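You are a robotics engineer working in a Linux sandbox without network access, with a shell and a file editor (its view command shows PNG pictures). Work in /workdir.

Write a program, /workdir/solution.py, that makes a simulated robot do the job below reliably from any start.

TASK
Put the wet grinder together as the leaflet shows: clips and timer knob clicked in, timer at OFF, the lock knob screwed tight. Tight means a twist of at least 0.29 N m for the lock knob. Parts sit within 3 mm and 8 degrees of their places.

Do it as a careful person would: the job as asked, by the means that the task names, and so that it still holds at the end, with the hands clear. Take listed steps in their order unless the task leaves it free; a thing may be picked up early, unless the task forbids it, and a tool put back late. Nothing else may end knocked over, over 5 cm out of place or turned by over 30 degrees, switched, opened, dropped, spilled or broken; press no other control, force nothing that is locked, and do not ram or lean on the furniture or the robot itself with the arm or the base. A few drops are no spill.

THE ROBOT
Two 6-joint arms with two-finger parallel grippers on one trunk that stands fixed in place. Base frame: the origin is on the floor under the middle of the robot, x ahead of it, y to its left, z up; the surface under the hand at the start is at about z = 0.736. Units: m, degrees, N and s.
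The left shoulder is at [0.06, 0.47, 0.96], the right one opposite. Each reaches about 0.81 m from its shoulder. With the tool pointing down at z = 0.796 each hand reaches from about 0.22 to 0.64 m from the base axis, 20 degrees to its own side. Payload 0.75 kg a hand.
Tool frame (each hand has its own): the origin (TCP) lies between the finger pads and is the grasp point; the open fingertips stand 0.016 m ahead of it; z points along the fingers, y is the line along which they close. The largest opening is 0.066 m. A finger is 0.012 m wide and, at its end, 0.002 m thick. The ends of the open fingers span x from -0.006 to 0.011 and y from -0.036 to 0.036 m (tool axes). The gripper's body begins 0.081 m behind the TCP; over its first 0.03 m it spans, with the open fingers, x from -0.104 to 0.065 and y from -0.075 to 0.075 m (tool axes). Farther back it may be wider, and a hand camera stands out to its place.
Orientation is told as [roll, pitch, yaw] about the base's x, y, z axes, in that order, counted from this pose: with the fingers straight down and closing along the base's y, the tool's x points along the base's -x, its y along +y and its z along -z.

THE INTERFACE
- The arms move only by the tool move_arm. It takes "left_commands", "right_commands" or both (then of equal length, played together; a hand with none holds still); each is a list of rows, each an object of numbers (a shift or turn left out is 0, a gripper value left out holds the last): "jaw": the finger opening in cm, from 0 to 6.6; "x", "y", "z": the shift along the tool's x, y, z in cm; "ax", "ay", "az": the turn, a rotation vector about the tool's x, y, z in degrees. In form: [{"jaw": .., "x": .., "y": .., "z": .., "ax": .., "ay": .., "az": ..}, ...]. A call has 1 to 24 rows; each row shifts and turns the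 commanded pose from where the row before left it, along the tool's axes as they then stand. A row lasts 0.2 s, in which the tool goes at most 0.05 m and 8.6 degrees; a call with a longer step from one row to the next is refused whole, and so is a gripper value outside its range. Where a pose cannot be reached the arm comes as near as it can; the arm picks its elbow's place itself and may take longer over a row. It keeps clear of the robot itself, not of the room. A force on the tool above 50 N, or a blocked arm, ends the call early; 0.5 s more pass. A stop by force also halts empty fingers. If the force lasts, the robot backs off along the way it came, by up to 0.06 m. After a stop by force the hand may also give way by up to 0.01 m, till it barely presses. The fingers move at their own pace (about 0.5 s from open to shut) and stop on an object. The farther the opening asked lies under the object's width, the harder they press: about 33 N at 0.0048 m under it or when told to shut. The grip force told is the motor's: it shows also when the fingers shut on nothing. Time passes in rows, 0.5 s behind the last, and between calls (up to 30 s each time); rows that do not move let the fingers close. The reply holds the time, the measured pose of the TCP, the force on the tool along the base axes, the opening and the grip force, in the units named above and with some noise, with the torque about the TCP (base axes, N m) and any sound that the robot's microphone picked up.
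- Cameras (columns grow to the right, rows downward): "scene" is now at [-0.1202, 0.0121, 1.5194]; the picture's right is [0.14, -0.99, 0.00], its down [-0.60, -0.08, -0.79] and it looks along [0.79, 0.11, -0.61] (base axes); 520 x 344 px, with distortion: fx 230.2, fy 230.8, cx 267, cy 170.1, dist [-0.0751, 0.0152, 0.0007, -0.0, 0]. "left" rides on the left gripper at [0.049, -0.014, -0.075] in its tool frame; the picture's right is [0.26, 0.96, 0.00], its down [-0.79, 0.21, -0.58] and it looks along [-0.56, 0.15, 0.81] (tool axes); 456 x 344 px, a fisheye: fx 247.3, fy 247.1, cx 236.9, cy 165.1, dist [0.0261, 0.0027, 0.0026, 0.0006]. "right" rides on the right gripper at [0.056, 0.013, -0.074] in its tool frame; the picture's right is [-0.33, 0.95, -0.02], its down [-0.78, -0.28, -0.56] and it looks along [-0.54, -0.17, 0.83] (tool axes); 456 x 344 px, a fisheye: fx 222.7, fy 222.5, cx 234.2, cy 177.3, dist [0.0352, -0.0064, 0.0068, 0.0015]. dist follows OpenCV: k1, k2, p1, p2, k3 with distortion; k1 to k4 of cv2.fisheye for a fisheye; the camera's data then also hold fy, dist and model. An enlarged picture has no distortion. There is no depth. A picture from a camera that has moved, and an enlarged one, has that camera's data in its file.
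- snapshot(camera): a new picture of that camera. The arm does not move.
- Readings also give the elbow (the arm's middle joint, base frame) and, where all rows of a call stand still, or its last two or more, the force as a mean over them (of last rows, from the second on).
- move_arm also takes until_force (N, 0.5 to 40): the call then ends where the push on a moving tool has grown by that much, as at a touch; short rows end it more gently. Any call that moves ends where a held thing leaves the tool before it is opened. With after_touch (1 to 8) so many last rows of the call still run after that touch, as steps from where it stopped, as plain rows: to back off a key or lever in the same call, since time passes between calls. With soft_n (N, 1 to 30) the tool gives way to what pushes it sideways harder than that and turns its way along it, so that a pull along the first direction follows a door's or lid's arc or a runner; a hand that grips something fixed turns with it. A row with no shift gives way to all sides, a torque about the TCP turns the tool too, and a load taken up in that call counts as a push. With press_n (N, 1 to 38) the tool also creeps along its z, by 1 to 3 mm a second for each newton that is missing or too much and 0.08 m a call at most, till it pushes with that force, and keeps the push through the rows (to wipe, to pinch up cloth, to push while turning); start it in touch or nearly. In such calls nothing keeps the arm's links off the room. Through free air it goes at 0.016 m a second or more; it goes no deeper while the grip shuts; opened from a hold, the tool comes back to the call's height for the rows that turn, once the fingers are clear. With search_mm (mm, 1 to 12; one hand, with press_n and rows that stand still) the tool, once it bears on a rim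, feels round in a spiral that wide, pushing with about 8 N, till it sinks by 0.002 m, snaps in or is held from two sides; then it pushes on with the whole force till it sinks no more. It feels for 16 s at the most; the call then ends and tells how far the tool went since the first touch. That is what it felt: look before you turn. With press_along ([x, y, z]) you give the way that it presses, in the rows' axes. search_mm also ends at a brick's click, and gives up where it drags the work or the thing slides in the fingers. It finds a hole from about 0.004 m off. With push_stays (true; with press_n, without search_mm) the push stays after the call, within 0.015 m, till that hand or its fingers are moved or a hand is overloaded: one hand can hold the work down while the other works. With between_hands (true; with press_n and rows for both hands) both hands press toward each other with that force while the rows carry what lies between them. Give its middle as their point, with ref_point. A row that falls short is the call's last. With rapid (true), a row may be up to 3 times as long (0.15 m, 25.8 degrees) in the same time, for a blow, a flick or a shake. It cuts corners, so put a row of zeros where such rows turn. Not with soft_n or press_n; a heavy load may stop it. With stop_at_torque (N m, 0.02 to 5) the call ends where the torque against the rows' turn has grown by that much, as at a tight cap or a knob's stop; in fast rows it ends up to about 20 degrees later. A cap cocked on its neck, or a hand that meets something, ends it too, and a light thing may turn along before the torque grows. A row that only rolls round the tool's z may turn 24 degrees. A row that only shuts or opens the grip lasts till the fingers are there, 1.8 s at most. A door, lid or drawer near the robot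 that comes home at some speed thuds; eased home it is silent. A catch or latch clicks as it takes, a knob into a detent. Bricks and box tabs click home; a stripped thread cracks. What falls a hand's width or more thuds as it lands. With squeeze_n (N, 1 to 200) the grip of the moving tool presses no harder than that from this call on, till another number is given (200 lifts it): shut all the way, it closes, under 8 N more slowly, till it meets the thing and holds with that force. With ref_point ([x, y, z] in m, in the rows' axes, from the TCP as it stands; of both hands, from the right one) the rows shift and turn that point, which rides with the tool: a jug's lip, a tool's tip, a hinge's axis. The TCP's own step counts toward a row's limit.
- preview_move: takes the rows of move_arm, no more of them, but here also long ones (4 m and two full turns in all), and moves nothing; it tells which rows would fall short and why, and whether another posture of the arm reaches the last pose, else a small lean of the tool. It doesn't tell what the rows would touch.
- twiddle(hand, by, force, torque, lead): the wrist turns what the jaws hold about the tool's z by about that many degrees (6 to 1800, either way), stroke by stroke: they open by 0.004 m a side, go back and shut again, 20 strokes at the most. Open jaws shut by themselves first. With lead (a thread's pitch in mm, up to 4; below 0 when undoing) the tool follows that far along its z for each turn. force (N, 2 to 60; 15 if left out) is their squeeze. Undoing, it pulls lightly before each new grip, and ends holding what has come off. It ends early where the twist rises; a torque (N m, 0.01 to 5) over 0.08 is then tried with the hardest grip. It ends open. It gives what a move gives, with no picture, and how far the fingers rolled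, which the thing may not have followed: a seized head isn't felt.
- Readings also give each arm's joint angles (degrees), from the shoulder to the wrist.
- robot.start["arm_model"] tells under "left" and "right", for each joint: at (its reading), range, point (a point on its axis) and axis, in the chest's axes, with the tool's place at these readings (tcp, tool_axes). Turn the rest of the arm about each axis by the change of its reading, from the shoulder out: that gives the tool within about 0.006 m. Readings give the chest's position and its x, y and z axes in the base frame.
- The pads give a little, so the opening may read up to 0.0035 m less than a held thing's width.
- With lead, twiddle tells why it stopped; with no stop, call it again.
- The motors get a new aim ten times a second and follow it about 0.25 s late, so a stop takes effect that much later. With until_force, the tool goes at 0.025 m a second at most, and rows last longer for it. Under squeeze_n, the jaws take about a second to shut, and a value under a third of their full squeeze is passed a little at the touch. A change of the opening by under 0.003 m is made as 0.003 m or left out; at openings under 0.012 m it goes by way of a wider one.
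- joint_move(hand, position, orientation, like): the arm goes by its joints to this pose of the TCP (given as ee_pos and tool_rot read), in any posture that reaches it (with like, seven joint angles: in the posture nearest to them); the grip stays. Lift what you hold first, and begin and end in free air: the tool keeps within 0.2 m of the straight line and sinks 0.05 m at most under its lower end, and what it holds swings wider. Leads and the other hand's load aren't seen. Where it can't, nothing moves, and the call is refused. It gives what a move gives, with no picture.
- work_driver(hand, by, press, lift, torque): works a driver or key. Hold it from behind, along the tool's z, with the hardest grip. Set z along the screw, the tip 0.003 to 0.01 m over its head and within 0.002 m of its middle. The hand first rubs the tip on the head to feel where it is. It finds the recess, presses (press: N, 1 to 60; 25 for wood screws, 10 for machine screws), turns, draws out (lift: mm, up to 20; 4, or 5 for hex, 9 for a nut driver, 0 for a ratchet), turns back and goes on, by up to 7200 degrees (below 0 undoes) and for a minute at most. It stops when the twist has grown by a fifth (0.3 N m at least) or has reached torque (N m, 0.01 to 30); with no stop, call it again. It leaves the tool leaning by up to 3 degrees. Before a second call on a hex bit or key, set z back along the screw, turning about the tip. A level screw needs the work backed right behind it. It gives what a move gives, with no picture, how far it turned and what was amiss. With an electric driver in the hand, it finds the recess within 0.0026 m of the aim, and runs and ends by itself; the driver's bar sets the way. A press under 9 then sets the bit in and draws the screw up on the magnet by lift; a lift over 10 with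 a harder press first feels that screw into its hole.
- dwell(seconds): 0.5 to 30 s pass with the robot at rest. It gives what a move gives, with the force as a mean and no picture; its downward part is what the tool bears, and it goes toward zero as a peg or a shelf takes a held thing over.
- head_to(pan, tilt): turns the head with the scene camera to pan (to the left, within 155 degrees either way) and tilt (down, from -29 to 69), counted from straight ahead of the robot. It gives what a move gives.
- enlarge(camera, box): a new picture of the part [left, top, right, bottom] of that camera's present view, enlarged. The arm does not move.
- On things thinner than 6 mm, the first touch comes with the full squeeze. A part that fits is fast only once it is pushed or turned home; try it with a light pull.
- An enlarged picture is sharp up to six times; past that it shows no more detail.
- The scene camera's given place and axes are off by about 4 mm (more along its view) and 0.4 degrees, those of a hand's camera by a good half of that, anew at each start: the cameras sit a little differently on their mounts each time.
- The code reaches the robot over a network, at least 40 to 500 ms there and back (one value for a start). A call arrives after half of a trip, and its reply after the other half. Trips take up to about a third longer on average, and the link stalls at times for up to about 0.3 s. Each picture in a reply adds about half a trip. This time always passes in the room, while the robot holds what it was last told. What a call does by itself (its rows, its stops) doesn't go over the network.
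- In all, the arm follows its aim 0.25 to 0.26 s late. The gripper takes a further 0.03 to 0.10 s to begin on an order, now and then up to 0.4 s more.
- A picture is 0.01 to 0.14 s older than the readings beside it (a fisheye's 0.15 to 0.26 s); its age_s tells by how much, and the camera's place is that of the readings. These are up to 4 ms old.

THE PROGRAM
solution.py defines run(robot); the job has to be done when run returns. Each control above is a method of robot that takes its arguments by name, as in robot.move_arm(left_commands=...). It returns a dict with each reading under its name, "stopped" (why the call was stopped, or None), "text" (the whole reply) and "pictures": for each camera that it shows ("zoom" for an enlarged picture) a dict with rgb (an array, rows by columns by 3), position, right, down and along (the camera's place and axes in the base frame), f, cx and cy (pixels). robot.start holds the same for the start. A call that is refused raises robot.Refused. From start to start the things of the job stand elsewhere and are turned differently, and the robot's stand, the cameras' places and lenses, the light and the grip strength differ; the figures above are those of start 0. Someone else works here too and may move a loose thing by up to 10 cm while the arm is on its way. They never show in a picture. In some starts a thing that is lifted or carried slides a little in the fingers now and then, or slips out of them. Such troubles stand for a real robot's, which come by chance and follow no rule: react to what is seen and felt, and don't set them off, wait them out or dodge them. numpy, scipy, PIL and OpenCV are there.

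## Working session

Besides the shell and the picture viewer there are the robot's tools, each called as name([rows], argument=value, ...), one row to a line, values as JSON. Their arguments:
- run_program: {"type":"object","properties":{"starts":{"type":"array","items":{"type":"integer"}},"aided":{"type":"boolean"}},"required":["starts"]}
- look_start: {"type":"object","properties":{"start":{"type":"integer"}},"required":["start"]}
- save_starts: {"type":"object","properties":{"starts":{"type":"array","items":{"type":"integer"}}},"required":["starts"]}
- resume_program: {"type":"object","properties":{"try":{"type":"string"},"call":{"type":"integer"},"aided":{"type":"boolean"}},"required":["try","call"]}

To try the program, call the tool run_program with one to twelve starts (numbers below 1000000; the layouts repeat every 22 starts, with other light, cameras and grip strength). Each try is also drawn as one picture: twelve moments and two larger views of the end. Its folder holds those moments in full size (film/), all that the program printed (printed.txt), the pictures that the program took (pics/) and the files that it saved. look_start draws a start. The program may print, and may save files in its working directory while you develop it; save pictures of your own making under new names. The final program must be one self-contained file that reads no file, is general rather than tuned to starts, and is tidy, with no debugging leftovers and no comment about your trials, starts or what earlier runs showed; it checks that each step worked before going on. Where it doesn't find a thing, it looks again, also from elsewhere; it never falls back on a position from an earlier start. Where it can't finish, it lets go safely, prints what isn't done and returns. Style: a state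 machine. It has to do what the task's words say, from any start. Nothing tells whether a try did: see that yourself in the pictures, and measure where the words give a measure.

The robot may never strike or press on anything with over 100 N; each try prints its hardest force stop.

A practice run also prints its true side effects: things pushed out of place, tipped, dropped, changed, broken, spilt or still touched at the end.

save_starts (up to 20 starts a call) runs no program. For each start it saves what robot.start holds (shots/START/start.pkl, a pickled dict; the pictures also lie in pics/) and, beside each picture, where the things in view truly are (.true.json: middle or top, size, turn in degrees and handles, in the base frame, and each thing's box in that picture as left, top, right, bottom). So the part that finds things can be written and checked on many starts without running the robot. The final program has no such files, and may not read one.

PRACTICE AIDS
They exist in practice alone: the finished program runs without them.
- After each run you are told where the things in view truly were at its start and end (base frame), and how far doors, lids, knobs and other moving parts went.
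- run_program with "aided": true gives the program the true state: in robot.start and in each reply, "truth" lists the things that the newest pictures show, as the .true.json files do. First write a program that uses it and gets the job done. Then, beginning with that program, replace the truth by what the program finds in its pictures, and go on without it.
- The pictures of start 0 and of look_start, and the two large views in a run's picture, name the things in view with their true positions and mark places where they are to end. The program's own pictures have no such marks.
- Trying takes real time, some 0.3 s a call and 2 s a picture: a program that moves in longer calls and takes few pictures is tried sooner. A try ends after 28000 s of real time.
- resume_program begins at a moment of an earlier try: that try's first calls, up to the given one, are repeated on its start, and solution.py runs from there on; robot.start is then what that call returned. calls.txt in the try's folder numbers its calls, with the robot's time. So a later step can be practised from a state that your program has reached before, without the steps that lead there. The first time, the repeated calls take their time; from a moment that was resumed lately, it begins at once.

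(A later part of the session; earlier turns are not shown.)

```bash
cd /workdir && cat src/30_vision.py
```

```text
# ---------------------------------------------------------------- frames, pictures and the belief about them

class Frame:
    """A pose in its parent frame, or in the world if it has none."""
    size = 6

    def __init__(self, T=None, parent=None):
        self.T = np.eye(4) if T is None else T
        self.parent = parent

    @property
    def world(self):
        return self.T if self.parent is None else self.parent.world @ self.T

    @property
    def at(self):
        return self.world[:3, 3]

    def chain(self):
        return [self] + (self.parent.chain() if self.parent else [])

    def seen_from(self, other):
        return inverse(other.world) @ self.world

    def basis(self):
        """The twists that the frame's unknowns give it."""
        return np.eye(6)

    def nudge(self, change):
        self.T = nudged(self.T, change)


class Body(Frame):
    def __init__(self, shape, T=None, parent=None):
        super().__init__(T, parent)
        self.shape, self.scale = shape, 1.0

    def point(self, local):
        return apply(self.world, np.asarray(local) * self.scale)

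    def local(self, points):
        return apply(inverse(self.world), points) / self.scale

    def sized(self, T):
        """Poses from the catalogue, at this body's size."""
        T = np.array(T)
        T[..., :3, 3] *= self.scale
        return T

    @property
    def middle(self):
        return self.point(self.shape.middle)

    def distance(self, points, limit):
        """Signed distances of points from the body, up to a limit."""
        local = self.local(points)
        near = (np.abs(local - self.shape.middle) < self.shape.half + limit).all(-1)
        distance = np.full(near.shape, limit)
        if near.any():
            distance[near] = np.minimum(self.shape.distance(local[near]) * self.scale, limit)
        return distance

    def hides(self, points, eye):
        return self.shape.hides(self.local(points), self.local(eye))


class Part(Body):
    def __init__(self, kind):
        super().__init__(kind.shape)
        self.kind, self.name = kind, kind.name
        self.found = False
        self.seat = None

    def cloud(self):
        return self.shape.cloud(float(np.clip(self.shape.reach / 14, 2 * MM, 12 * MM))) * self.scale

    def resting(self, spot, R):
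        """Its pose when it lies, turned by R, with its middle over a spot of the ground."""
        p = spot - R @ self.shape.middle * self.scale
        p[2] = spot[2] - (self.cloud() @ R[2]).min()
        return pose(p, R)


def camera_pose(picture):
    u, _, vt = np.linalg.svd(np.array([picture["right"], picture["down"], picture["along"]]).T)
    return pose(picture["position"], u @ vt)


def doubled(normals):
    x, y = normals[..., 0], normals[..., 1]
    return np.stack([x * x - y * y, 2 * x * y], -1)


def sample(image, uv):
    flat = np.asarray(uv, np.float32).reshape(-1, 2)
    grid = np.resize(flat, (len(flat) // 512 + 1, 512, 2))
    values = cv2.remap(image, grid, None, cv2.INTER_LINEAR, borderMode=cv2.BORDER_REPLICATE)
    return values.reshape(-1, *image.shape[2:])[:len(flat)].reshape(uv.shape[:-1] + image.shape[2:])


class View:
    """A picture with its lens and the frame of its camera."""

    def __init__(self, picture, camera):
        self.camera = camera
        self.rgb = cv2.GaussianBlur(np.asarray(picture["rgb"], np.float32), (0, 0), 0.8)
        self.size = np.array(self.rgb.shape[1::-1])
        self.focus = np.array([picture["f"], picture.get("fy", picture["f"])])
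        self.centre = np.array([picture["cx"], picture["cy"]]) - 0.5
        self.lens, self.dist = picture.get("model"), picture.get("dist")
        tone = np.log(self.rgb + 25)
        self.tone = tone + 0.7 * (tone - tone.mean(2, keepdims=True))
        self.fields = {}

    def pixels(self, seen):
        """Picture positions of points that are given in the camera's axes."""
        if self.lens == "fisheye":
            r = np.hypot(seen[..., :1], seen[..., 1:2]) + 1e-12
            a = np.minimum(np.arctan2(r, seen[..., 2:]), 1.5)
            flat = seen[..., :2] * (a / r * np.polyval(np.r_[self.dist[::-1], 1], a * a))
        else:
            flat = seen[..., :2] / np.maximum(seen[..., 2:], 1e-3)
            if self.lens:
                k1, k2, p1, p2, k3 = self.dist
                x, y = flat[..., 0], flat[..., 1]
                rr = x * x + y * y
                gain = 1 + rr * (k1 + rr * (k2 + rr * k3))
                flat = np.stack([x * gain + 2 * p1 * x * y + p2 * (rr + 2 * x * x),
                                 y * gain + 2 * p2 * x * y + p1 * (rr + 2 * y * y)], -1)
        return flat * self.focus + self.centre

    def project(self, points):
        return self.pixels(apply(inverse(self.camera.world), points))

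    def shows(self, uv, margin=3):
        inside = ((uv > margin) & (uv < self.size - 1 - margin)).all(-1)
        if self.lens == "fisheye":
            inside &= (((uv - self.centre) / self.focus) ** 2).sum(-1) < 1.04
        return inside

    def pixel_size(self, point):
        return np.linalg.norm(point - self.camera.at) / self.focus[0]

    def field(self, blur):
        """Edge directions as doubled angles, with a length near 1 on clear edges."""
        if blur not in self.fields:
            gx, gy = (cv2.Scharr(self.tone, -1, *d) / 32 for d in ((1, 0), (0, 1)))
            xx, yy, xy = (gx * gx).sum(2), (gy * gy).sum(2), (gx * gy).sum(2)
            field = np.dstack([xx - yy, 2 * xy]) / (xx + yy + 0.04 ** 2)[..., None]
            self.fields[blur] = cv2.GaussianBlur(field, (0, 0), blur) if blur else field
        return self.fields[blur]

    def unhidden(self, points, bodies):
        keep, eye = self.shows(self.project(points)), self.camera.at
        for body in bodies:
            if keep.any():
                keep[keep] = ~body.hides(points[keep], eye)
        return keep

    def outline(self, body, others=(), gap=3.0):
        """The body's visible edge points (own axes), their picture positions and their normals there."""
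        every = max(1, round(gap * self.pixel_size(body.middle) / Shape.SPACING))
        points, along, lifted = body.shape.outline(body.local(self.camera.at), every)
        keep = self.unhidden(body.point(lifted), [other for other in others if other is not body])
        points, along = points[keep], along[keep]
        uv = self.project(body.point(points))
        run = unit(self.project(body.point(points + 0.1 * MM * along)) - uv)
        return points, uv, run[:, ::-1] * [1, -1]

    def agreement(self, uv, normals, blur=0):
        return (sample(self.field(blur), uv) * doubled(normals)).sum(-1)

    def best_shift(self, uv, normals, span, blur):
        """The shift in pixels at which an outline fits best, and its score there."""
        corner = np.floor(uv.min(0)).astype(int)
        cell = np.round(uv - corner).astype(int)
        w, h = cell.max(0) + 1
        stamp = np.zeros((h, w, 2), np.float32)
        np.add.at(stamp, (cell[:, 1], cell[:, 0]), doubled(normals) / (len(uv) + 10))
        move = np.float32([[1, 0, span - corner[0]], [0, 1, span - corner[1]]])
        area = cv2.warpAffine(self.field(blur), move, (w + 2 * span, h + 2 * span), flags=cv2.INTER_NEAREST)
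        _, score, _, spot = cv2.minMaxLoc(cv2.matchTemplate(area, stamp, cv2.TM_CCORR))
        return np.array(spot) - span, score

    def crossings(self, uv, normals, span):
        """Offsets and weights of the three clearest edges along each normal."""
        steps = np.arange(-span - 1.5, span + 1.6, 0.5)
        line = uv[:, None] + steps[:, None] * normals[:, None]
        side = (normals[:, ::-1] * [1, -1])[:, None]
        tone = sum(sample(self.tone, line + k * side) for k in (-1.3, 0, 1.3)) / 3
        slope = np.linalg.norm(tone[:, 2:] - tone[:, :-2], axis=2)
        a, b, c = slope[:, :-2], slope[:, 1:-1], slope[:, 2:]
        offset = steps[2:-2] + 0.25 * (a - c) / np.minimum(a - 2 * b + c, -1e-9)
        aligned = self.agreement(line[:, 2:-2], normals[:, None])
        weight = np.where((b >= a) & (b > c) & (aligned > 0.1), aligned * b / (b + 0.05), 0)
        best = np.argsort(-weight, axis=1)[:, :3]
        return np.take_along_axis(offset, best, 1), np.take_along_axis(weight, best, 1)


class Match:
    """The edges that a picture shows within a span (pixels) of a body's outline."""

    def __init__(self, view, body, others, span):
        self.view, self.body, self.span = view, body, span
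        self.points, self.uv, self.normals = view.outline(body, others)
        self.count = len(self.points)
        self.offsets, self.weights = view.crossings(self.uv, self.normals, np.ceil(span))
        self.score = view.agreement(self.uv, self.normals).sum() / (self.count + 1)

    def gaps(self):
        """How far each point now lies from its likeliest edge, and the weight of that measurement."""
        moved = self.view.project(self.body.point(self.points)) - self.uv
        gaps = self.offsets - (moved * self.normals).sum(1)[:, None]
        trust = self.weights / (1 + (gaps / (0.6 * self.span)) ** 2) ** 2
        pick = np.arange(self.count), trust.argmax(1)
        noise = np.hypot(0.5, 0.25 * MM / self.view.pixel_size(self.body.middle))
        return gaps[pick], trust[pick] / noise ** 2 / (1 + trust[pick].sum() / 30)


class Belief:
    """One Gaussian over the size of the parts and the poses of all uncertain frames."""

    def __init__(self):
        self.scale = 1.0
        self.cov = np.array([[0.025 ** 2]])
        self.slots = {}

    def remember(self):
        return self.scale, self.cov.copy(), dict(self.slots), [(f, dict(vars(f))) for f in self.slots]

    def recall(self, memory):
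        self.scale, self.cov, self.slots = memory[0], memory[1].copy(), dict(memory[2])
        for frame, values in memory[3]:
            vars(frame).update(values)

    def loosen(self, frame, deviations, keep=1.0):
        """Adds uncertainty to a frame, keeping the given share of what it had."""
        if frame not in self.slots:
            self.slots[frame] = slice(len(self.cov), len(self.cov) + frame.size)
            self.cov = np.pad(self.cov, (0, frame.size))
        slot = self.slots[frame]
        self.cov[slot] *= keep
        self.cov[:, slot] *= keep
        self.cov[slot, slot] += np.diag(deviations ** 2)

    def put(self, frame, parent, T, deviations):
        """Gives a frame a new pose in a parent, unrelated to what was believed of it."""
        frame.parent, frame.T = parent, T
        self.loosen(frame, deviations, keep=0)
        self.nudge(np.zeros(len(self.cov)))

    def hang(self, frame, parent):
        """Lets a frame ride on another parent from now on."""
        motion, axes = self.motion(frame, parent), parent.world[:3, :3].T
        change = np.eye(len(self.cov))
        change[self.slots[frame]] = np.vstack([axes @ motion[:3], axes @ motion[3:6]])
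        self.cov = change @ self.cov @ change.T
        frame.T, frame.parent = frame.seen_from(parent), parent

    def nudge(self, change):
        self.scale *= np.exp(change[0])
        for frame, slot in self.slots.items():
            frame.nudge(change[slot])
            if isinstance(frame, Part):
                frame.scale = self.scale

    def motion(self, frame, other):
        """How the unknowns shift, turn and grow a frame against another, in the world's axes."""
        motion = np.zeros((7, len(self.cov)))
        motion[6, 0] = isinstance(frame, Part)
        for sign, end in ((1, frame), (-1, other)):
            for link in end.chain():
                if link in self.slots:
                    axes = link.parent.world[:3, :3] if link.parent else np.eye(3)
                    shift, turn = axes @ link.basis().reshape(2, 3, -1)
                    shift = shift + np.cross(turn.T, frame.at - link.at).T
                    motion[:6, self.slots[link]] += sign * np.vstack([shift, turn])
        return motion

    def deviations(self, frame, other):
        motion = self.motion(frame, other)[:6]
        return np.sqrt(np.abs(np.diag(motion @ self.cov @ motion.T)))

    @staticmethod
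    def flow(view, body, points, normals):
        """How far edge points move along their normals as the body shifts, turns and grows."""
        world = body.point(points)
        uv = view.project(world + 1e-5 * np.eye(4, 3)[:, None])
        pull = ((uv[:3] - uv[3]) * normals).sum(2).T / 1e-5
        return np.c_[pull, np.cross(world - body.at, pull), (pull * (world - body.at)).sum(1)]

    def sweep(self, view, bodies, others):
        """Tries the three most uncertain ways in which the outlines can move; gives the best change."""
        outlines = [(body, *view.outline(body, others)) for body in bodies]
        flow = np.vstack([self.flow(view, body, p, n) @ self.motion(body, view.camera) for body, p, _, n in outlines])
        if len(flow) < 8:
            return np.zeros(len(self.cov))
        some = slice(None, None, len(flow) // 220 + 1)
        flow = flow[some] / np.sqrt(len(flow[some]))
        variances, modes = np.linalg.eigh(flow @ self.cov @ flow.T)
        sigmas = np.sqrt(np.abs(variances[-3:])) + 1e-6
        ways = self.cov @ flow.T @ modes[:, -3:] / sigmas ** 2
        step = max(1.5, np.prod(5 * sigmas + 2) ** (1 / 3) / 22)
        grid = np.stack(np.meshgrid(*[step * np.arange(-n, n + 1) for n in (2.7 * sigmas / step).round()]), -1).reshape(-1, 3)
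        points, drift = [], []
        for body, p, _, _ in outlines:
            twist, arm = (self.motion(body, view.camera) @ ways).T, (body.point(p) - body.at)[:, None]
            points.append(body.point(p))
            drift.append(twist[:, :3] + np.cross(twist[:, 3:6], arm) + twist[:, 6:] * arm)
        uv = view.project(np.vstack(points)[some] + np.einsum("gk,nkd->gnd", grid, np.vstack(drift)[some]))
        normals = np.vstack([o[3] for o in outlines])[some]
        score = (view.agreement(uv, normals, round(step)) * view.shows(uv)).mean(1)
        return ways @ grid[np.argmax(score * np.exp(-0.015 * ((grid / sigmas) ** 2).sum(1)))]

    def fit(self, pairs, others, spans, start=None):
        """Updates the belief until, for each pair of view and body, the outline lies on the picture's edges."""
        state = np.zeros(len(self.cov)) if start is None else start
        self.nudge(state)
        for span in spans:
            matches = [Match(view, body, others, span) for view, body in pairs]
            used = [(m, self.motion(m.body, m.view.camera), self.flow(m.view, m.body, m.points, m.normals))
                    for m in matches if m.count > 3]
            for _ in range(3):
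                information, pull = np.zeros_like(self.cov), np.zeros_like(state)
                for match, motion, flow in used:
                    gaps, weights = match.gaps()
                    information += motion.T @ ((flow.T * weights) @ flow) @ motion
                    pull += (gaps * weights) @ flow @ motion
                damping = np.eye(len(state)) + self.cov @ information
                change = np.linalg.solve(damping, self.cov @ (pull + information @ state)) - state
                self.nudge(change)
                state = state + change
        cov = np.linalg.solve(damping, self.cov)
        self.cov = (cov + cov.T) / 2
        return matches

    def observe(self, view, bodies, others, lead=None):
        """Fits the bodies that show in a picture, leaving out those that are not where they were believed to be.

        The coarse search goes by the lead bodies. Gives the matches by body.
        """
        shown = [body for body in bodies if len(view.outline(body, others)[0]) >= 10]
        if not shown:
            return {}
        memory = self.remember()
        start = self.sweep(view, [body for body in lead or () if body in shown] or shown, others)
        matches = {m.body: m for m in self.fit([(view, body) for body in shown], others, (6, 4, 2.5, 2), start)}
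        sound = [body for body in shown if matches[body].score > SEEN]
        if len(sound) < len(shown):
            self.recall(memory)
            if sound:
                matches.update({m.body: m for m in self.fit([(view, b) for b in sound], others, (6, 4, 2.5, 2), start)})
        return matches


SEEN = 0.27  # the share of an outline that must lie on edges
```

```bash
cd /workdir && cat src/40_arm.py src/50_scene.py
```

```text
# ---------------------------------------------------------------- the arms

class Trouble(Exception):
    """A step did not work."""


UPPER_ARM = np.array([0.05955, 0, 0.3])
FOREARM, WRIST = 0.3, 0.1997
LOWEST = np.array([-150, -100, 26, -165, 11, -170]) * DEG  # the wrist stays bent: straight, it may flip
HIGHEST = np.array([150, 68, 150, 165, 122, 170]) * DEG
STIFFNESS = 4.6 / DEG  # N m per radian, in every joint
FINGERS_DOWN = np.diag([-1.0, 1.0, -1.0])


def tool_pose(p, heading, tilt):
    return pose(p, rot_z(heading) @ rot_y(np.pi - tilt))


def forward(q):
    """The tool's pose from the shoulder, and the twists that the joints give it."""
    waist = rot_z(q[0])
    elbow = waist @ rot_y(q[1]) @ UPPER_ARM
    forearm = waist @ rot_y(q[1] + q[2]) @ rot_z(q[3])
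    wrist = elbow + FOREARM * forearm[:, 2]
    R = forearm @ rot_y(q[4]) @ rot_z(q[5])
    p = wrist + WRIST * R[:, 2]
    axes = np.array([UP, waist[:, 1], waist[:, 1], forearm[:, 2], forearm[:, 1], R[:, 2]])
    pivots = np.array([0 * p, 0 * p, elbow, wrist, wrist, wrist])
    return pose(p, R), np.vstack([np.cross(axes, p - pivots).T, axes.T])


def backward(T):
    """Joint angles for any number of tool poses from the shoulder."""
    x, y, z = np.moveaxis(T[..., :3, 3] - WRIST * T[..., :3, 2], -1, 0)
    upper, kink = np.linalg.norm(UPPER_ARM), np.arctan2(UPPER_ARM[0], UPPER_ARM[2])
    bend = np.arccos(np.clip((x * x + y * y + z * z - upper ** 2 - FOREARM ** 2) / (2 * upper * FOREARM), -1, 1))
    q1, q3 = np.arctan2(y, x), bend + kink
    q2 = np.arctan2(np.hypot(x, y), z) - np.arctan2(FOREARM * np.sin(bend), upper + FOREARM * np.cos(bend)) - kink
    c1, s1, c3, s3 = (f(a)[..., None] for a in (q1, q2 + q3) for f in (np.cos, np.sin))
    out, side, up = c1 * T[..., 0, :] + s1 * T[..., 1, :], c1 * T[..., 1, :] - s1 * T[..., 0, :], T[..., 2, :]
    under, along = c3 * out - s3 * up, s3 * out + c3 * up
    q4, q6 = np.arctan2(side[..., 2], under[..., 2]), np.arctan2(along[..., 1], -along[..., 0])
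    return np.stack([q1, q2, q3, q4, np.arccos(np.clip(along[..., 2], -1, 1)), q6], -1)


def leeway(q):
    """How far the nearest joint is from the end of its range."""
    return np.minimum(q - LOWEST, HIGHEST - q).min(-1)


def sag(q, way):
    """How far the soft joints come to rest from their aim after moving the given way."""
    weight = 6.1 * np.sin(q[1] + 11.2 * DEG) + 3.7 * np.sin(q[1] + q[2]) + 0.2
    friction = np.array([0.1, 0.7 + 0.06 * weight, 0.5, 0.15, 0.25, 0.15])
    return (np.array([0, 0.22 * weight - 0.95, 0.45, 0, 0.35, 0]) - way * friction) * DEG


def eased(count):
    """Shares of a way for so many rows, slower at both ends."""
    pace = np.minimum(np.minimum(np.arange(count), np.arange(count)[::-1]) + 1, 2.5)
    return np.cumsum(pace) / pace.sum()


class Links(Frame):
    """The arm from shoulder to tool. Its unknowns are the joints' offsets and their give under load."""
    size = 9

    def __init__(self, parent):
        super().__init__(parent=parent)
        self.errors = np.zeros(self.size)
        self.read(np.zeros(6), 0.0)

    @staticmethod
    def bending(q, load):
        """What each unknown adds to the joint angles."""
        levers = -forward(q)[1][2]
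        torque = 9.8 * load * levers + [0, 14, 11, 0, 3.5, 0] * levers - [0, 6, 4, 0, 0, 0]
        return np.c_[np.eye(6), np.diag(torque)[:, [1, 2, 4]]]

    def read(self, q, load):
        self.q, self.effect = q, self.bending(q, load)
        self.nudge(0)

    def basis(self):
        return self.twists

    def nudge(self, change):
        self.errors = self.errors + change
        self.T, twists = forward(self.q + self.effect @ self.errors)
        self.twists = twists @ self.effect


class Arm:
    """One arm: where its hand truly is, and moves that allow for its soft joints."""

    def __init__(self, robot, side, belief):
        self.robot, self.side, self.belief = robot, side, belief
        self.sign = 1 if side == "left" else -1
        self.root = pose((0.06, self.sign * 0.47, 0.96))
        self.shoulder, self.tool, self.hand, self.grip, self.camera = (Frame() for _ in range(5))
        self.links = Links(self.shoulder)
        mount = inverse(self.told_pose(robot.start)) @ camera_pose(robot.start["pictures"][side])
        belief.put(self.shoulder, None, self.root, spread(2.5, 0.2))
        belief.loosen(self.links, np.array([1.0, 1.0, 1.0, 2.0, 2.0, 2.0, 0.1, 0.1, 0.4]) * DEG)
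        belief.put(self.tool, self.links, np.eye(4), spread(1.5, (0.7, 0.7, 2.0)))
        belief.put(self.hand, self.tool, np.eye(4), spread(0.5, 0.12))
        belief.put(self.grip, self.hand, pose(FINGERTIP), spread(0, 0))
        belief.put(self.camera, self.hand, mount, spread(2.3, 0.23))
        self.fingers = [Body(FINGERS[s], parent=self.hand) for s in (-1, 1)]
        self.palm = Body(palm_shape(mount[:3, 3]), parent=self.hand)
        self.held = None
        self.aim = None  # the pose that the robot was last told, while that is known exactly
        self.bias = np.zeros((3, 6))  # what the joints sag beyond the rule, by their way: none, up, down
        self.take(robot.start)

    # readings

    def told_pose(self, reply):
        R = Rotation.from_euler("xyz", reply[self.side + "_tool_rot"], degrees=True).as_matrix()
        return pose(reply[self.side + "_ee_pos"], R @ FINGERS_DOWN)

    @property
    def load(self):
        return self.held.kind.mass if self.held else 0.0

    def take(self, reply):
        q = np.radians(reply[self.side + "_joint angles"])[[0, 1, 3, 4, 5, 6]]
        q[[0, 3, 5]] *= -self.sign
        T, twists = forward(q)
        scaled = twists / spread(1, 1)[:, None]
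        miss = difference(self.told_pose(reply), self.root @ T) / spread(1, 1)
        self.q = q + np.linalg.solve(scaled.T @ scaled + np.eye(6) / DEG ** 2, scaled.T @ miss)
        keep = np.exp(-np.abs(self.q - self.links.q).max() / (15 * DEG))
        self.links.read(self.q, self.load)
        self.hand.T = nudged(np.eye(4), keep * difference(self.hand.T, np.eye(4)))
        self.belief.loosen(self.hand, spread(0.6, 0.15) * np.sqrt(1 - keep ** 2), keep)
        self.reply, self.width = reply, reply[self.side + "_gripper_width"]
        for finger, s in zip(self.fingers, (-1, 1)):
            finger.T = pose((0, s * self.width / 2, 0))

    def joints(self, poses):
        """The joint readings at which the hand truly has these poses."""
        T = inverse(self.shoulder.T) @ poses @ inverse(self.tool.T @ self.hand.T)
        q = backward(T)
        return q - (self.links.bending(q, self.load) if q.ndim == 1 else self.links.effect) @ self.links.errors

    def pose_at(self, q):
        return self.shoulder.T @ forward(q + self.links.effect @ self.links.errors)[0] @ self.tool.T @ self.hand.T

    # commands

    def jump(self, q):
        """Goes to a posture by a move that tells the robot its aim anew."""
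        aim = self.root @ forward(q)[0]
        angles = Rotation.from_matrix(aim[:3, :3] @ FINGERS_DOWN).as_euler("xyz", degrees=True)
        like = np.degrees(np.insert(q * [-self.sign, 1, 1, -self.sign, 1, -self.sign], 2, 0))
        self.take(self.robot.joint_move(hand=self.side, position=aim[:3, 3].tolist(), orientation=angles.tolist(),
                                        like=like.tolist()))
        self.aim = aim
        self.check_stop()

    def check_stop(self):
        if self.reply["stopped"] or "out of reach" in self.reply["text"]:
            self.aim = None
            raise Trouble(f"the {self.side} arm was stopped: {self.reply['stopped'] or 'out of reach'}")

    def rows_to(self, aim, rapid=False):
        twist = difference(aim, self.aim)
        size = max(np.linalg.norm(twist[:3]) / 0.049, np.linalg.norm(twist[3:]) / (8.5 * DEG))
        count = int(size / (3 if rapid else 1)) + 1
        rows = []
        for _ in range(count):
            step = self.aim[:3, :3].T @ twist.reshape(2, 3).T / count
            rows.append(dict(zip(("x", "y", "z", "ax", "ay", "az"), np.r_[step[:, 0] * 100, step[:, 1] / DEG].tolist())))
            self.aim = nudged(self.aim, twist / count)
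        return rows

    def send(self, rows, **how):
        self.heard = ""
        for first in range(0, len(rows), 24):
            self.take(self.robot.move_arm(**{self.side + "_commands": rows[first:first + 24]}, **how))
            self.heard += self.reply["text"]
            self.check_stop()

    def follow(self, postures, force=None, jaw=None, jaw_row=0, free=True, **how):
        """Goes through joint postures, one for each row, pushing with a force on top of carrying the load.

        Where the way was free, the miss at its end corrects later moves.
        """
        if self.aim is None:
            self.jump(self.q - sag(self.q, 0) - self.bias[0])
        rows, last, way = [], self.q, np.zeros(6, int)
        pushes = np.broadcast_to(np.zeros(3) if force is None else force, (len(postures), 3))
        for q, push in zip(postures, pushes):
            moving = np.abs(q - last) > np.array([0.03, 0.08, 0.08, 0.15, 0.1, 0.2]) * DEG
            way, last = np.where(moving, np.sign(q - last).astype(int), way), np.where(moving, q, last)
            torque = forward(q)[1][:3].T @ (push + 9.8 * self.load * UP)
            aim = q - sag(q, way) - self.bias[way, range(6)] + torque / STIFFNESS
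            rows += self.rows_to(self.root @ forward(aim)[0], how.get("rapid"))
        if jaw is not None:
            rows[jaw_row]["jaw"] = float(np.clip(jaw * 100, 0, 6.6))
        self.send(rows, **how)
        if free:
            miss = np.clip(self.q - postures[-1], -0.6 * DEG, 0.6 * DEG)
            self.bias += 0.25 * miss * np.where(np.array([0, 1, -1])[:, None] == way, 1, 0.4)

    def line(self, goal, step):
        """Postures along the straight way of the hand to a pose."""
        twist = difference(goal, self.hand.world)
        count = int(max(np.linalg.norm(twist[:3]) / step, np.linalg.norm(twist[3:]) / (6 * DEG)) + 1.9)
        return np.array([self.joints(nudged(self.hand.world, share * twist)) for share in eased(count)])

    def slide(self, goal, step=12 * MM, **how):
        self.trace(self.line(goal, step), **how)

    def trace(self, postures, **how):
        if leeway(postures).min() < -3 * DEG or np.abs(np.diff(np.vstack([self.q, postures]), axis=0)).max() > 1.5:
            raise Trouble(f"the {self.side} arm does not reach that far")
        self.follow(postures, **how)

    def set_jaw(self, width, **how):
        self.send([{"jaw": float(np.clip(width * 100, 0, 6.6))}], **how)

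    def cloud(self, width):
        """Points on the hand at an opening, and the room that each needs."""
        points = np.vstack([FINGERS[s].cloud(5 * MM) + [0, s * width / 2, 0] for s in (-1, 1)]
                           + [self.palm.shape.cloud(11 * MM)])
        return points, np.minimum(MM + 0.1 * (FINGERTIP[2] - points[:, 2]), 7 * MM)


# ---------------------------------------------------------------- finding things

CELL = 4 * MM
GRID = np.stack(np.meshgrid(np.arange(0.18, 0.92, CELL), np.arange(-0.64, 0.64, CELL), 0.0, indexing="ij"), -1)[:, :, 0]
CUBE = np.array([(x, y, z) for x in (-1, 1) for y in (-1, 1) for z in (-1, 1)])


class Palette:
    """Sorts colours by their log ratios of red and of blue to green."""
    NAMES = ("wood", "table", "grey", "yellow", "red", "blue", "green")

    def __init__(self):
        self.centres = np.array([(0.23, -0.45), (-0.16, -0.16), (0.03, -0.08), (0.27, -1.15), (0.85, -0.25),
                                 (-0.42, 0.38), (-0.46, -0.55)])
        self.widths = np.array([(0.07, 0.1), (0.06, 0.08), (0.06, 0.08), (0.1, 0.3), (0.25, 0.3), (0.2, 0.2), (0.15, 0.15)])
        self.wood_light = 165.0

    def classify(self, rgb):
        tone = np.log(rgb + 5)
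        hue = tone[..., [0, 2]] - tone[..., 1:2]
        odds = np.exp(-0.5 * (((hue[..., None, :] - self.centres) / self.widths) ** 2).sum(-1)) / self.widths.prod(1)
        return hue, odds / (odds.sum(-1, keepdims=True) + 1e-9)

    def adapt(self, rgb):
        """Takes on the light and the colour cast of a picture of the table."""
        rgb = rgb[rgb.max(-1) > 70]
        for _ in range(3):
            hue, shares = self.classify(rgb)
            for k in range(3):
                self.centres[k] = np.average(hue, axis=0, weights=shares[:, k] + 1e-9)
        self.wood_light = np.average(rgb.max(-1), weights=shares[:, 0] + 1e-9)

    def share(self, colour, rgb):
        shares = self.classify(rgb)[1]
        low, high = {"dark": (-1, 0.55), "grey": (0.2, 1.1), "white": (0.62, 9)}.get(colour, (None, None))
        if low is None:
            return shares[..., self.NAMES.index(colour)]
        light = rgb.max(-1) / self.wood_light
        return shares[..., 2] * np.clip(0.5 + 4 * np.minimum(light - low, high - light), 0, 1)


class Eye:
    """A camera that takes whole and enlarged pictures."""

    def __init__(self, robot, name, camera):
        self.robot, self.name, self.camera = robot, name, camera
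        self.lens = View(robot.start["pictures"][name], camera)

    def whole(self):
        return View(self.robot.snapshot(camera=self.name)["pictures"][self.name], self.camera)

    def zoom(self, points):
        uv = self.lens.project(points)
        low = np.clip(uv.min(0), 0, self.lens.size - 30)
        high = np.clip(uv.max(0), low + 30, self.lens.size)
        reply = self.robot.enlarge(camera=self.name, box=np.r_[low, high].tolist())
        return View(reply["pictures"]["zoom"], self.camera)

    def close_up(self, point, radius):
        return self.zoom(point + radius * (CUBE * [1, 1, 0]) @ self.camera.world[:3, :3].T)


class Scene:
    """Where the table, the boards and the parts are."""

    def __init__(self, robot, belief, arms):
        self.robot, self.belief, self.arms = robot, belief, arms
        self.parts = [Part(kind) for kind in catalogue() for _ in range(max(1, len(kind.seats)))]
        self.base, self.drum, self.cradle = (self.named(name)[0] for name in ("base", "drum", "cradle"))
        self.table = Body(Shape(box(100, 1200, -900, 900, -200, 0, drawn=False)))
        belief.put(self.table, None, pose((0, 0, 0.74)), spread((0, 0, 8), 0))
        self.deck = Body(DECK)
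        self.boards = []
        self.front = None  # the table's near edge, as a line that gives x for y
        self.palette = Palette()
        self.head = Eye(robot, "scene", Frame())
        self.eyes = {arm: Eye(robot, arm.side, arm.camera) for arm in arms}

    def named(self, name):
        return [part for part in self.parts if part.name == name]

    def known(self, *without):
        return [part for part in self.parts if part.found and part not in without]

    def screens(self):
        """All that can stand in the way of a look."""
        return self.known() + [body for arm in self.arms for body in arm.fingers]

    def obstacles(self, *without):
        return self.known(*without) + self.boards + [self.table, self.deck]

    def supports(self, part):
        """What the part can lie on, from the table up, each with its height."""
        tops = [(self.table, 0)] + [(board, BOARD) for board in self.boards]
        tops += [(body, top) for body, top in ((self.base, BASE_TOP), (self.drum, 9)) if body in self.known(part)]
        return [(body, body.point(top * MM * UP)[2]) for body, top in tops]

    def ground(self, points, part=None):
        """The points let down onto what is under them."""
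        points = np.array(points, float)
        for body, height in self.supports(part):
            points[body.distance(points * [1, 1, 0] + (height - 4 * MM) * UP, 5 * MM) < 3 * MM, 2] = height
        return points

    def grounded(self, part, T, eye):
        """A pose moved along the line of sight onto the highest support that is then under it."""
        middle, bottom = apply(T, part.shape.middle), apply(T, part.cloud())[:, 2].min()
        for _, height in self.supports(part)[::-1]:
            shift = (middle - eye) * (height - bottom) / (middle - eye)[2]
            if abs(self.ground([middle + shift], part)[0, 2] - height) < MM:
                break
        return shifted(T, shift)

    # the table and the boards

    def overview(self):
        return self.head.zoom(GRID[[0, -1]][:, [0, 160, -1]].reshape(-1, 3) + (self.table.at[2] + 0.02) * UP)

    def survey(self):
        self.robot.head_to(pan=0, tilt=47)
        told = camera_pose(self.robot.snapshot(camera="scene")["pictures"]["scene"])
        self.belief.put(self.head.camera, None, told, spread(5, 0.4))
        wide = self.overview()
        self.palette.adapt(sample(wide.rgb, wide.project(self.ground(GRID[30:140, 40:-40]))))
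        self.map_table(wide)
        self.search(self.head, wide)
        self.map_table(wide)

    def map_table(self, view):
        level = GRID + self.table.at[2] * UP
        rgb = sample(view.rgb, view.project(level))
        green = self.palette.share("table", rgb) > 0.5
        green &= rgb[..., 1] > 0.62 * np.median(rgb[green, 1])
        green = cv2.morphologyEx(green.astype(np.uint8), cv2.MORPH_OPEN, np.ones((2, 7)))
        self.table_area = cv2.fillConvexPoly(0 * green, cv2.convexHull(cv2.findNonZero(green)), 1) > 0
        y, x = GRID[0, 60:-60, 1], GRID[self.table_area.argmax(0)[60:-60], 0, 0]
        self.front = np.polyfit(y, x, 1)

        wood = self.palette.share("wood", sample(view.rgb, view.project(level + BOARD * MM * UP))) > 0.5
        wood = cv2.morphologyEx((wood & self.table_area).astype(np.uint8), cv2.MORPH_OPEN, np.ones((3, 3)))
        self.boards = []
        for side in (-1, 1):
            cells = GRID[(wood > 0) & (side * (GRID[..., 1] - self.corridor(wood)) > 0)]
            if len(cells) > 300:
                corners = cv2.boxPoints(cv2.minAreaRect(np.float32(cells[:, :2] / MM)))
                shape = Shape(Block([(x, y, z) for x, y in corners for z in (0, BOARD)], drawn=False))
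                self.boards.append(Body(shape, parent=self.table))

    @staticmethod
    def corridor(wood):
        """The y that parts the wood into a left and a right board."""
        y, split = GRID[wood > 0, 1], 0.0
        for _ in range(5):
            if y.min() < split < y.max():
                split = (np.percentile(y[y < split], 90) + np.percentile(y[y > split], 10)) / 2
        return split

    # parts

    def unexplained(self, part, view):
        """The ground's cells, and those in front of which is something unknown and not much larger than the part."""
        ground = self.ground(GRID, part) + 3 * MM * UP
        rgb = sample(view.rgb, view.project(ground))
        strange = self.palette.share("wood", rgb) + self.palette.share("table", rgb) < 0.7
        strange[strange] = view.unhidden(ground[strange], self.screens())
        if part.shape.reach < 0.12:
            large = cv2.blur(np.float32(strange & (ground[..., 2] < self.table.at[2] + 0.02)), (20, 20)) > 0.85
            strange &= cv2.dilate(np.uint8(large), np.ones((23, 23))) == 0
        return ground, strange & self.table_area

    def candidates(self, part, view):
        """Spots of the ground, best first, over which a patch has the part's colour and size."""
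        ground, strange = self.unexplained(part, view)
        share = self.palette.share(part.kind.colour, sample(view.rgb, view.project(ground))) * strange
        width = np.sqrt(part.shape.half[0] * part.shape.half[1]) / CELL
        patch = cv2.GaussianBlur(share, (0, 0), 0.6 * width) - 0.8 * cv2.GaussianBlur(share, (0, 0), 1.5 * width)
        peaks = (patch == cv2.dilate(patch, np.ones((5, 5)))) & (patch > max(0.03, 0.2 * patch.max()))
        spots = ground[peaks][np.argsort(-patch[peaks])[:5]] - 3 * MM * UP
        sight = view.camera.at - spots
        return spots + sight * [1, 1, 0] / sight[:, 2:] * min(part.shape.half.min(), BASE_TOP * MM)

    def guesses(self, part, view, spot):
        """Poses near a spot, best first, in which the part's outline meets edges."""
        pixel, reach, scored = view.pixel_size(spot), part.shape.reach, []
        blur = float(np.clip(round(0.03 * reach / pixel), 1, 5))
        for rest in part.kind.rests:
            for yaw in np.arange(0, part.kind.period(rest), 6 if reach > 0.08 else 12):
                part.T = part.resting(spot, rot_z(yaw * DEG) @ rest)
                _, uv, normals = view.outline(part, self.known(), 2 * blur + 1)
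                if len(uv) > 10:
                    shift, score = view.best_shift(uv, normals, int((8 * MM + 0.4 * reach) / pixel), blur)
                    moved = view.project(part.middle + np.diag([MM, MM, 0]))
                    by = np.linalg.solve((moved[:2] - moved[2]).T / MM, shift)
                    scored.append((score, shifted(part.T, np.r_[by, 0])))
        best = []
        for score, T in sorted(scored, key=lambda entry: -entry[0]):
            if all(np.linalg.norm(difference(T, other)[3:]) > 40 * DEG for other in best):
                best.append(T)
        return [self.grounded(part, T, view.camera.at) for T in best[:3]]

    def try_pose(self, part, view, T):
        """Fits the part from a pose on the ground; gives how well edges and colour bear it out."""
        around = self.ground(apply(T, part.shape.middle) + 6 * MM * CUBE, part)[:, 2]
        rise = 6 if np.ptp(around) > MM else 1.5 if part.name == "stone" else 0.4
        self.belief.put(part, self.table, inverse(self.table.T) @ T, spread((20, 20, rise), (0.3, 0.3, 15)))
        match, = self.belief.fit([(view, part)], self.screens(), (9, 6, 4, 3, 2)[2 * (part.shape.reach < 0.08):])
        points, eye = part.cloud() / part.scale, part.local(view.camera.at)
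        points = part.point(points[~part.shape.hides(points + MM * unit(eye - points), eye)])
        uv = view.project(points[view.unhidden(points, self.screens())])
        colour = self.palette.share(part.kind.colour, sample(view.rgb, uv)).sum() / (len(uv) + 1)
        return match.score * match.count / (match.count + 4) * min(1.0, colour / 0.4, self.apart(part, view) / 0.4)

    def apart(self, part, view):
        """The share of the ground around a part that shows bare, as it does not around a picture of the part."""
        ring = self.ground(part.middle + (part.shape.reach + 4 * MM) * Round.spokes(1, 0.15), part)
        ring = ring[view.unhidden(ring + MM * UP, self.screens() + [part])]
        rgb = sample(view.rgb, view.project(ring))
        bare = self.palette.share("wood", rgb) + self.palette.share("table", rgb)
        return np.maximum(bare, ring[:, 2] > self.table.at[2] + 0.02).sum() / (len(ring) + 0.1)

    def search(self, eye, wide):
        """Looks for all the parts that are missing."""
        views = []
        for part in sorted((p for p in self.parts if not p.found), key=lambda p: -p.shape.reach):
            best, reach = (0.44, None, None), part.shape.reach
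            for spot in self.candidates(part, wide):
                middle = spot + part.shape.half[2] * UP
                radius = max(1.15 * reach, 0.15 * np.linalg.norm(middle - eye.camera.at))
                view = next((v for v, r in views if r < 1.4 * radius
                             and v.shows(v.project(middle), 1.1 * reach / v.pixel_size(middle))), None)
                if view is None:
                    view = eye.close_up(middle, radius)
                    views.append((view, radius))
                part.parent, part.scale = None, self.belief.scale
                for T in self.guesses(part, view, spot):
                    memory = self.belief.remember()
                    best = max(best, (self.try_pose(part, view, T), view, T), key=lambda entry: entry[0])
                    self.belief.recall(memory)
                if best[0] > 0.55:
                    break
            if best[1]:
                self.try_pose(part, *best[1:])
                self.read_mark(part, best[1])
                part.found = True

    def read_mark(self, part, view):
        """Turns the timer knob round if its white mark shows on the other half of its fin."""
        if part.name == "timer knob":
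            points = part.point([(s * x * MM, 0, 24.6 * MM) for s in (1, -1) for x in range(5, 12)])
            if view.unhidden(points, self.screens()).all() and unit(part.local(view.camera.at))[2] > 0.4:
                ahead, behind = sample(view.rgb, view.project(points))[:, 1].reshape(2, -1).mean(1)
                if behind > 1.25 * ahead:
                    part.T = part.T @ pose(R=rot_z(np.pi))

    # looking from a hand

    def calibrate_camera(self, arm):
        """Finds how the camera sits on its hand from where it shows the fingers."""
        view = self.eyes[arm].lens
        self.belief.fit([(view, finger) for finger in arm.fingers], arm.fingers, (10, 7, 5, 3, 2))

    def look(self, arm, view=None, lead=None):
        """Updates the belief from a picture of a hand's camera; gives the matches by body."""
        view = view or self.eyes[arm].whole()
        matches = self.belief.observe(view, self.known(), self.screens(), lead)
        if sum(match.count * (match.score - 0.45) for match in matches.values()) > 0:
            for part, match in matches.items():
                if part.parent is self.table and part is not self.base and match.count > 20 and match.score < 0.6 * SEEN:
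                    part.found = False
        return matches
```

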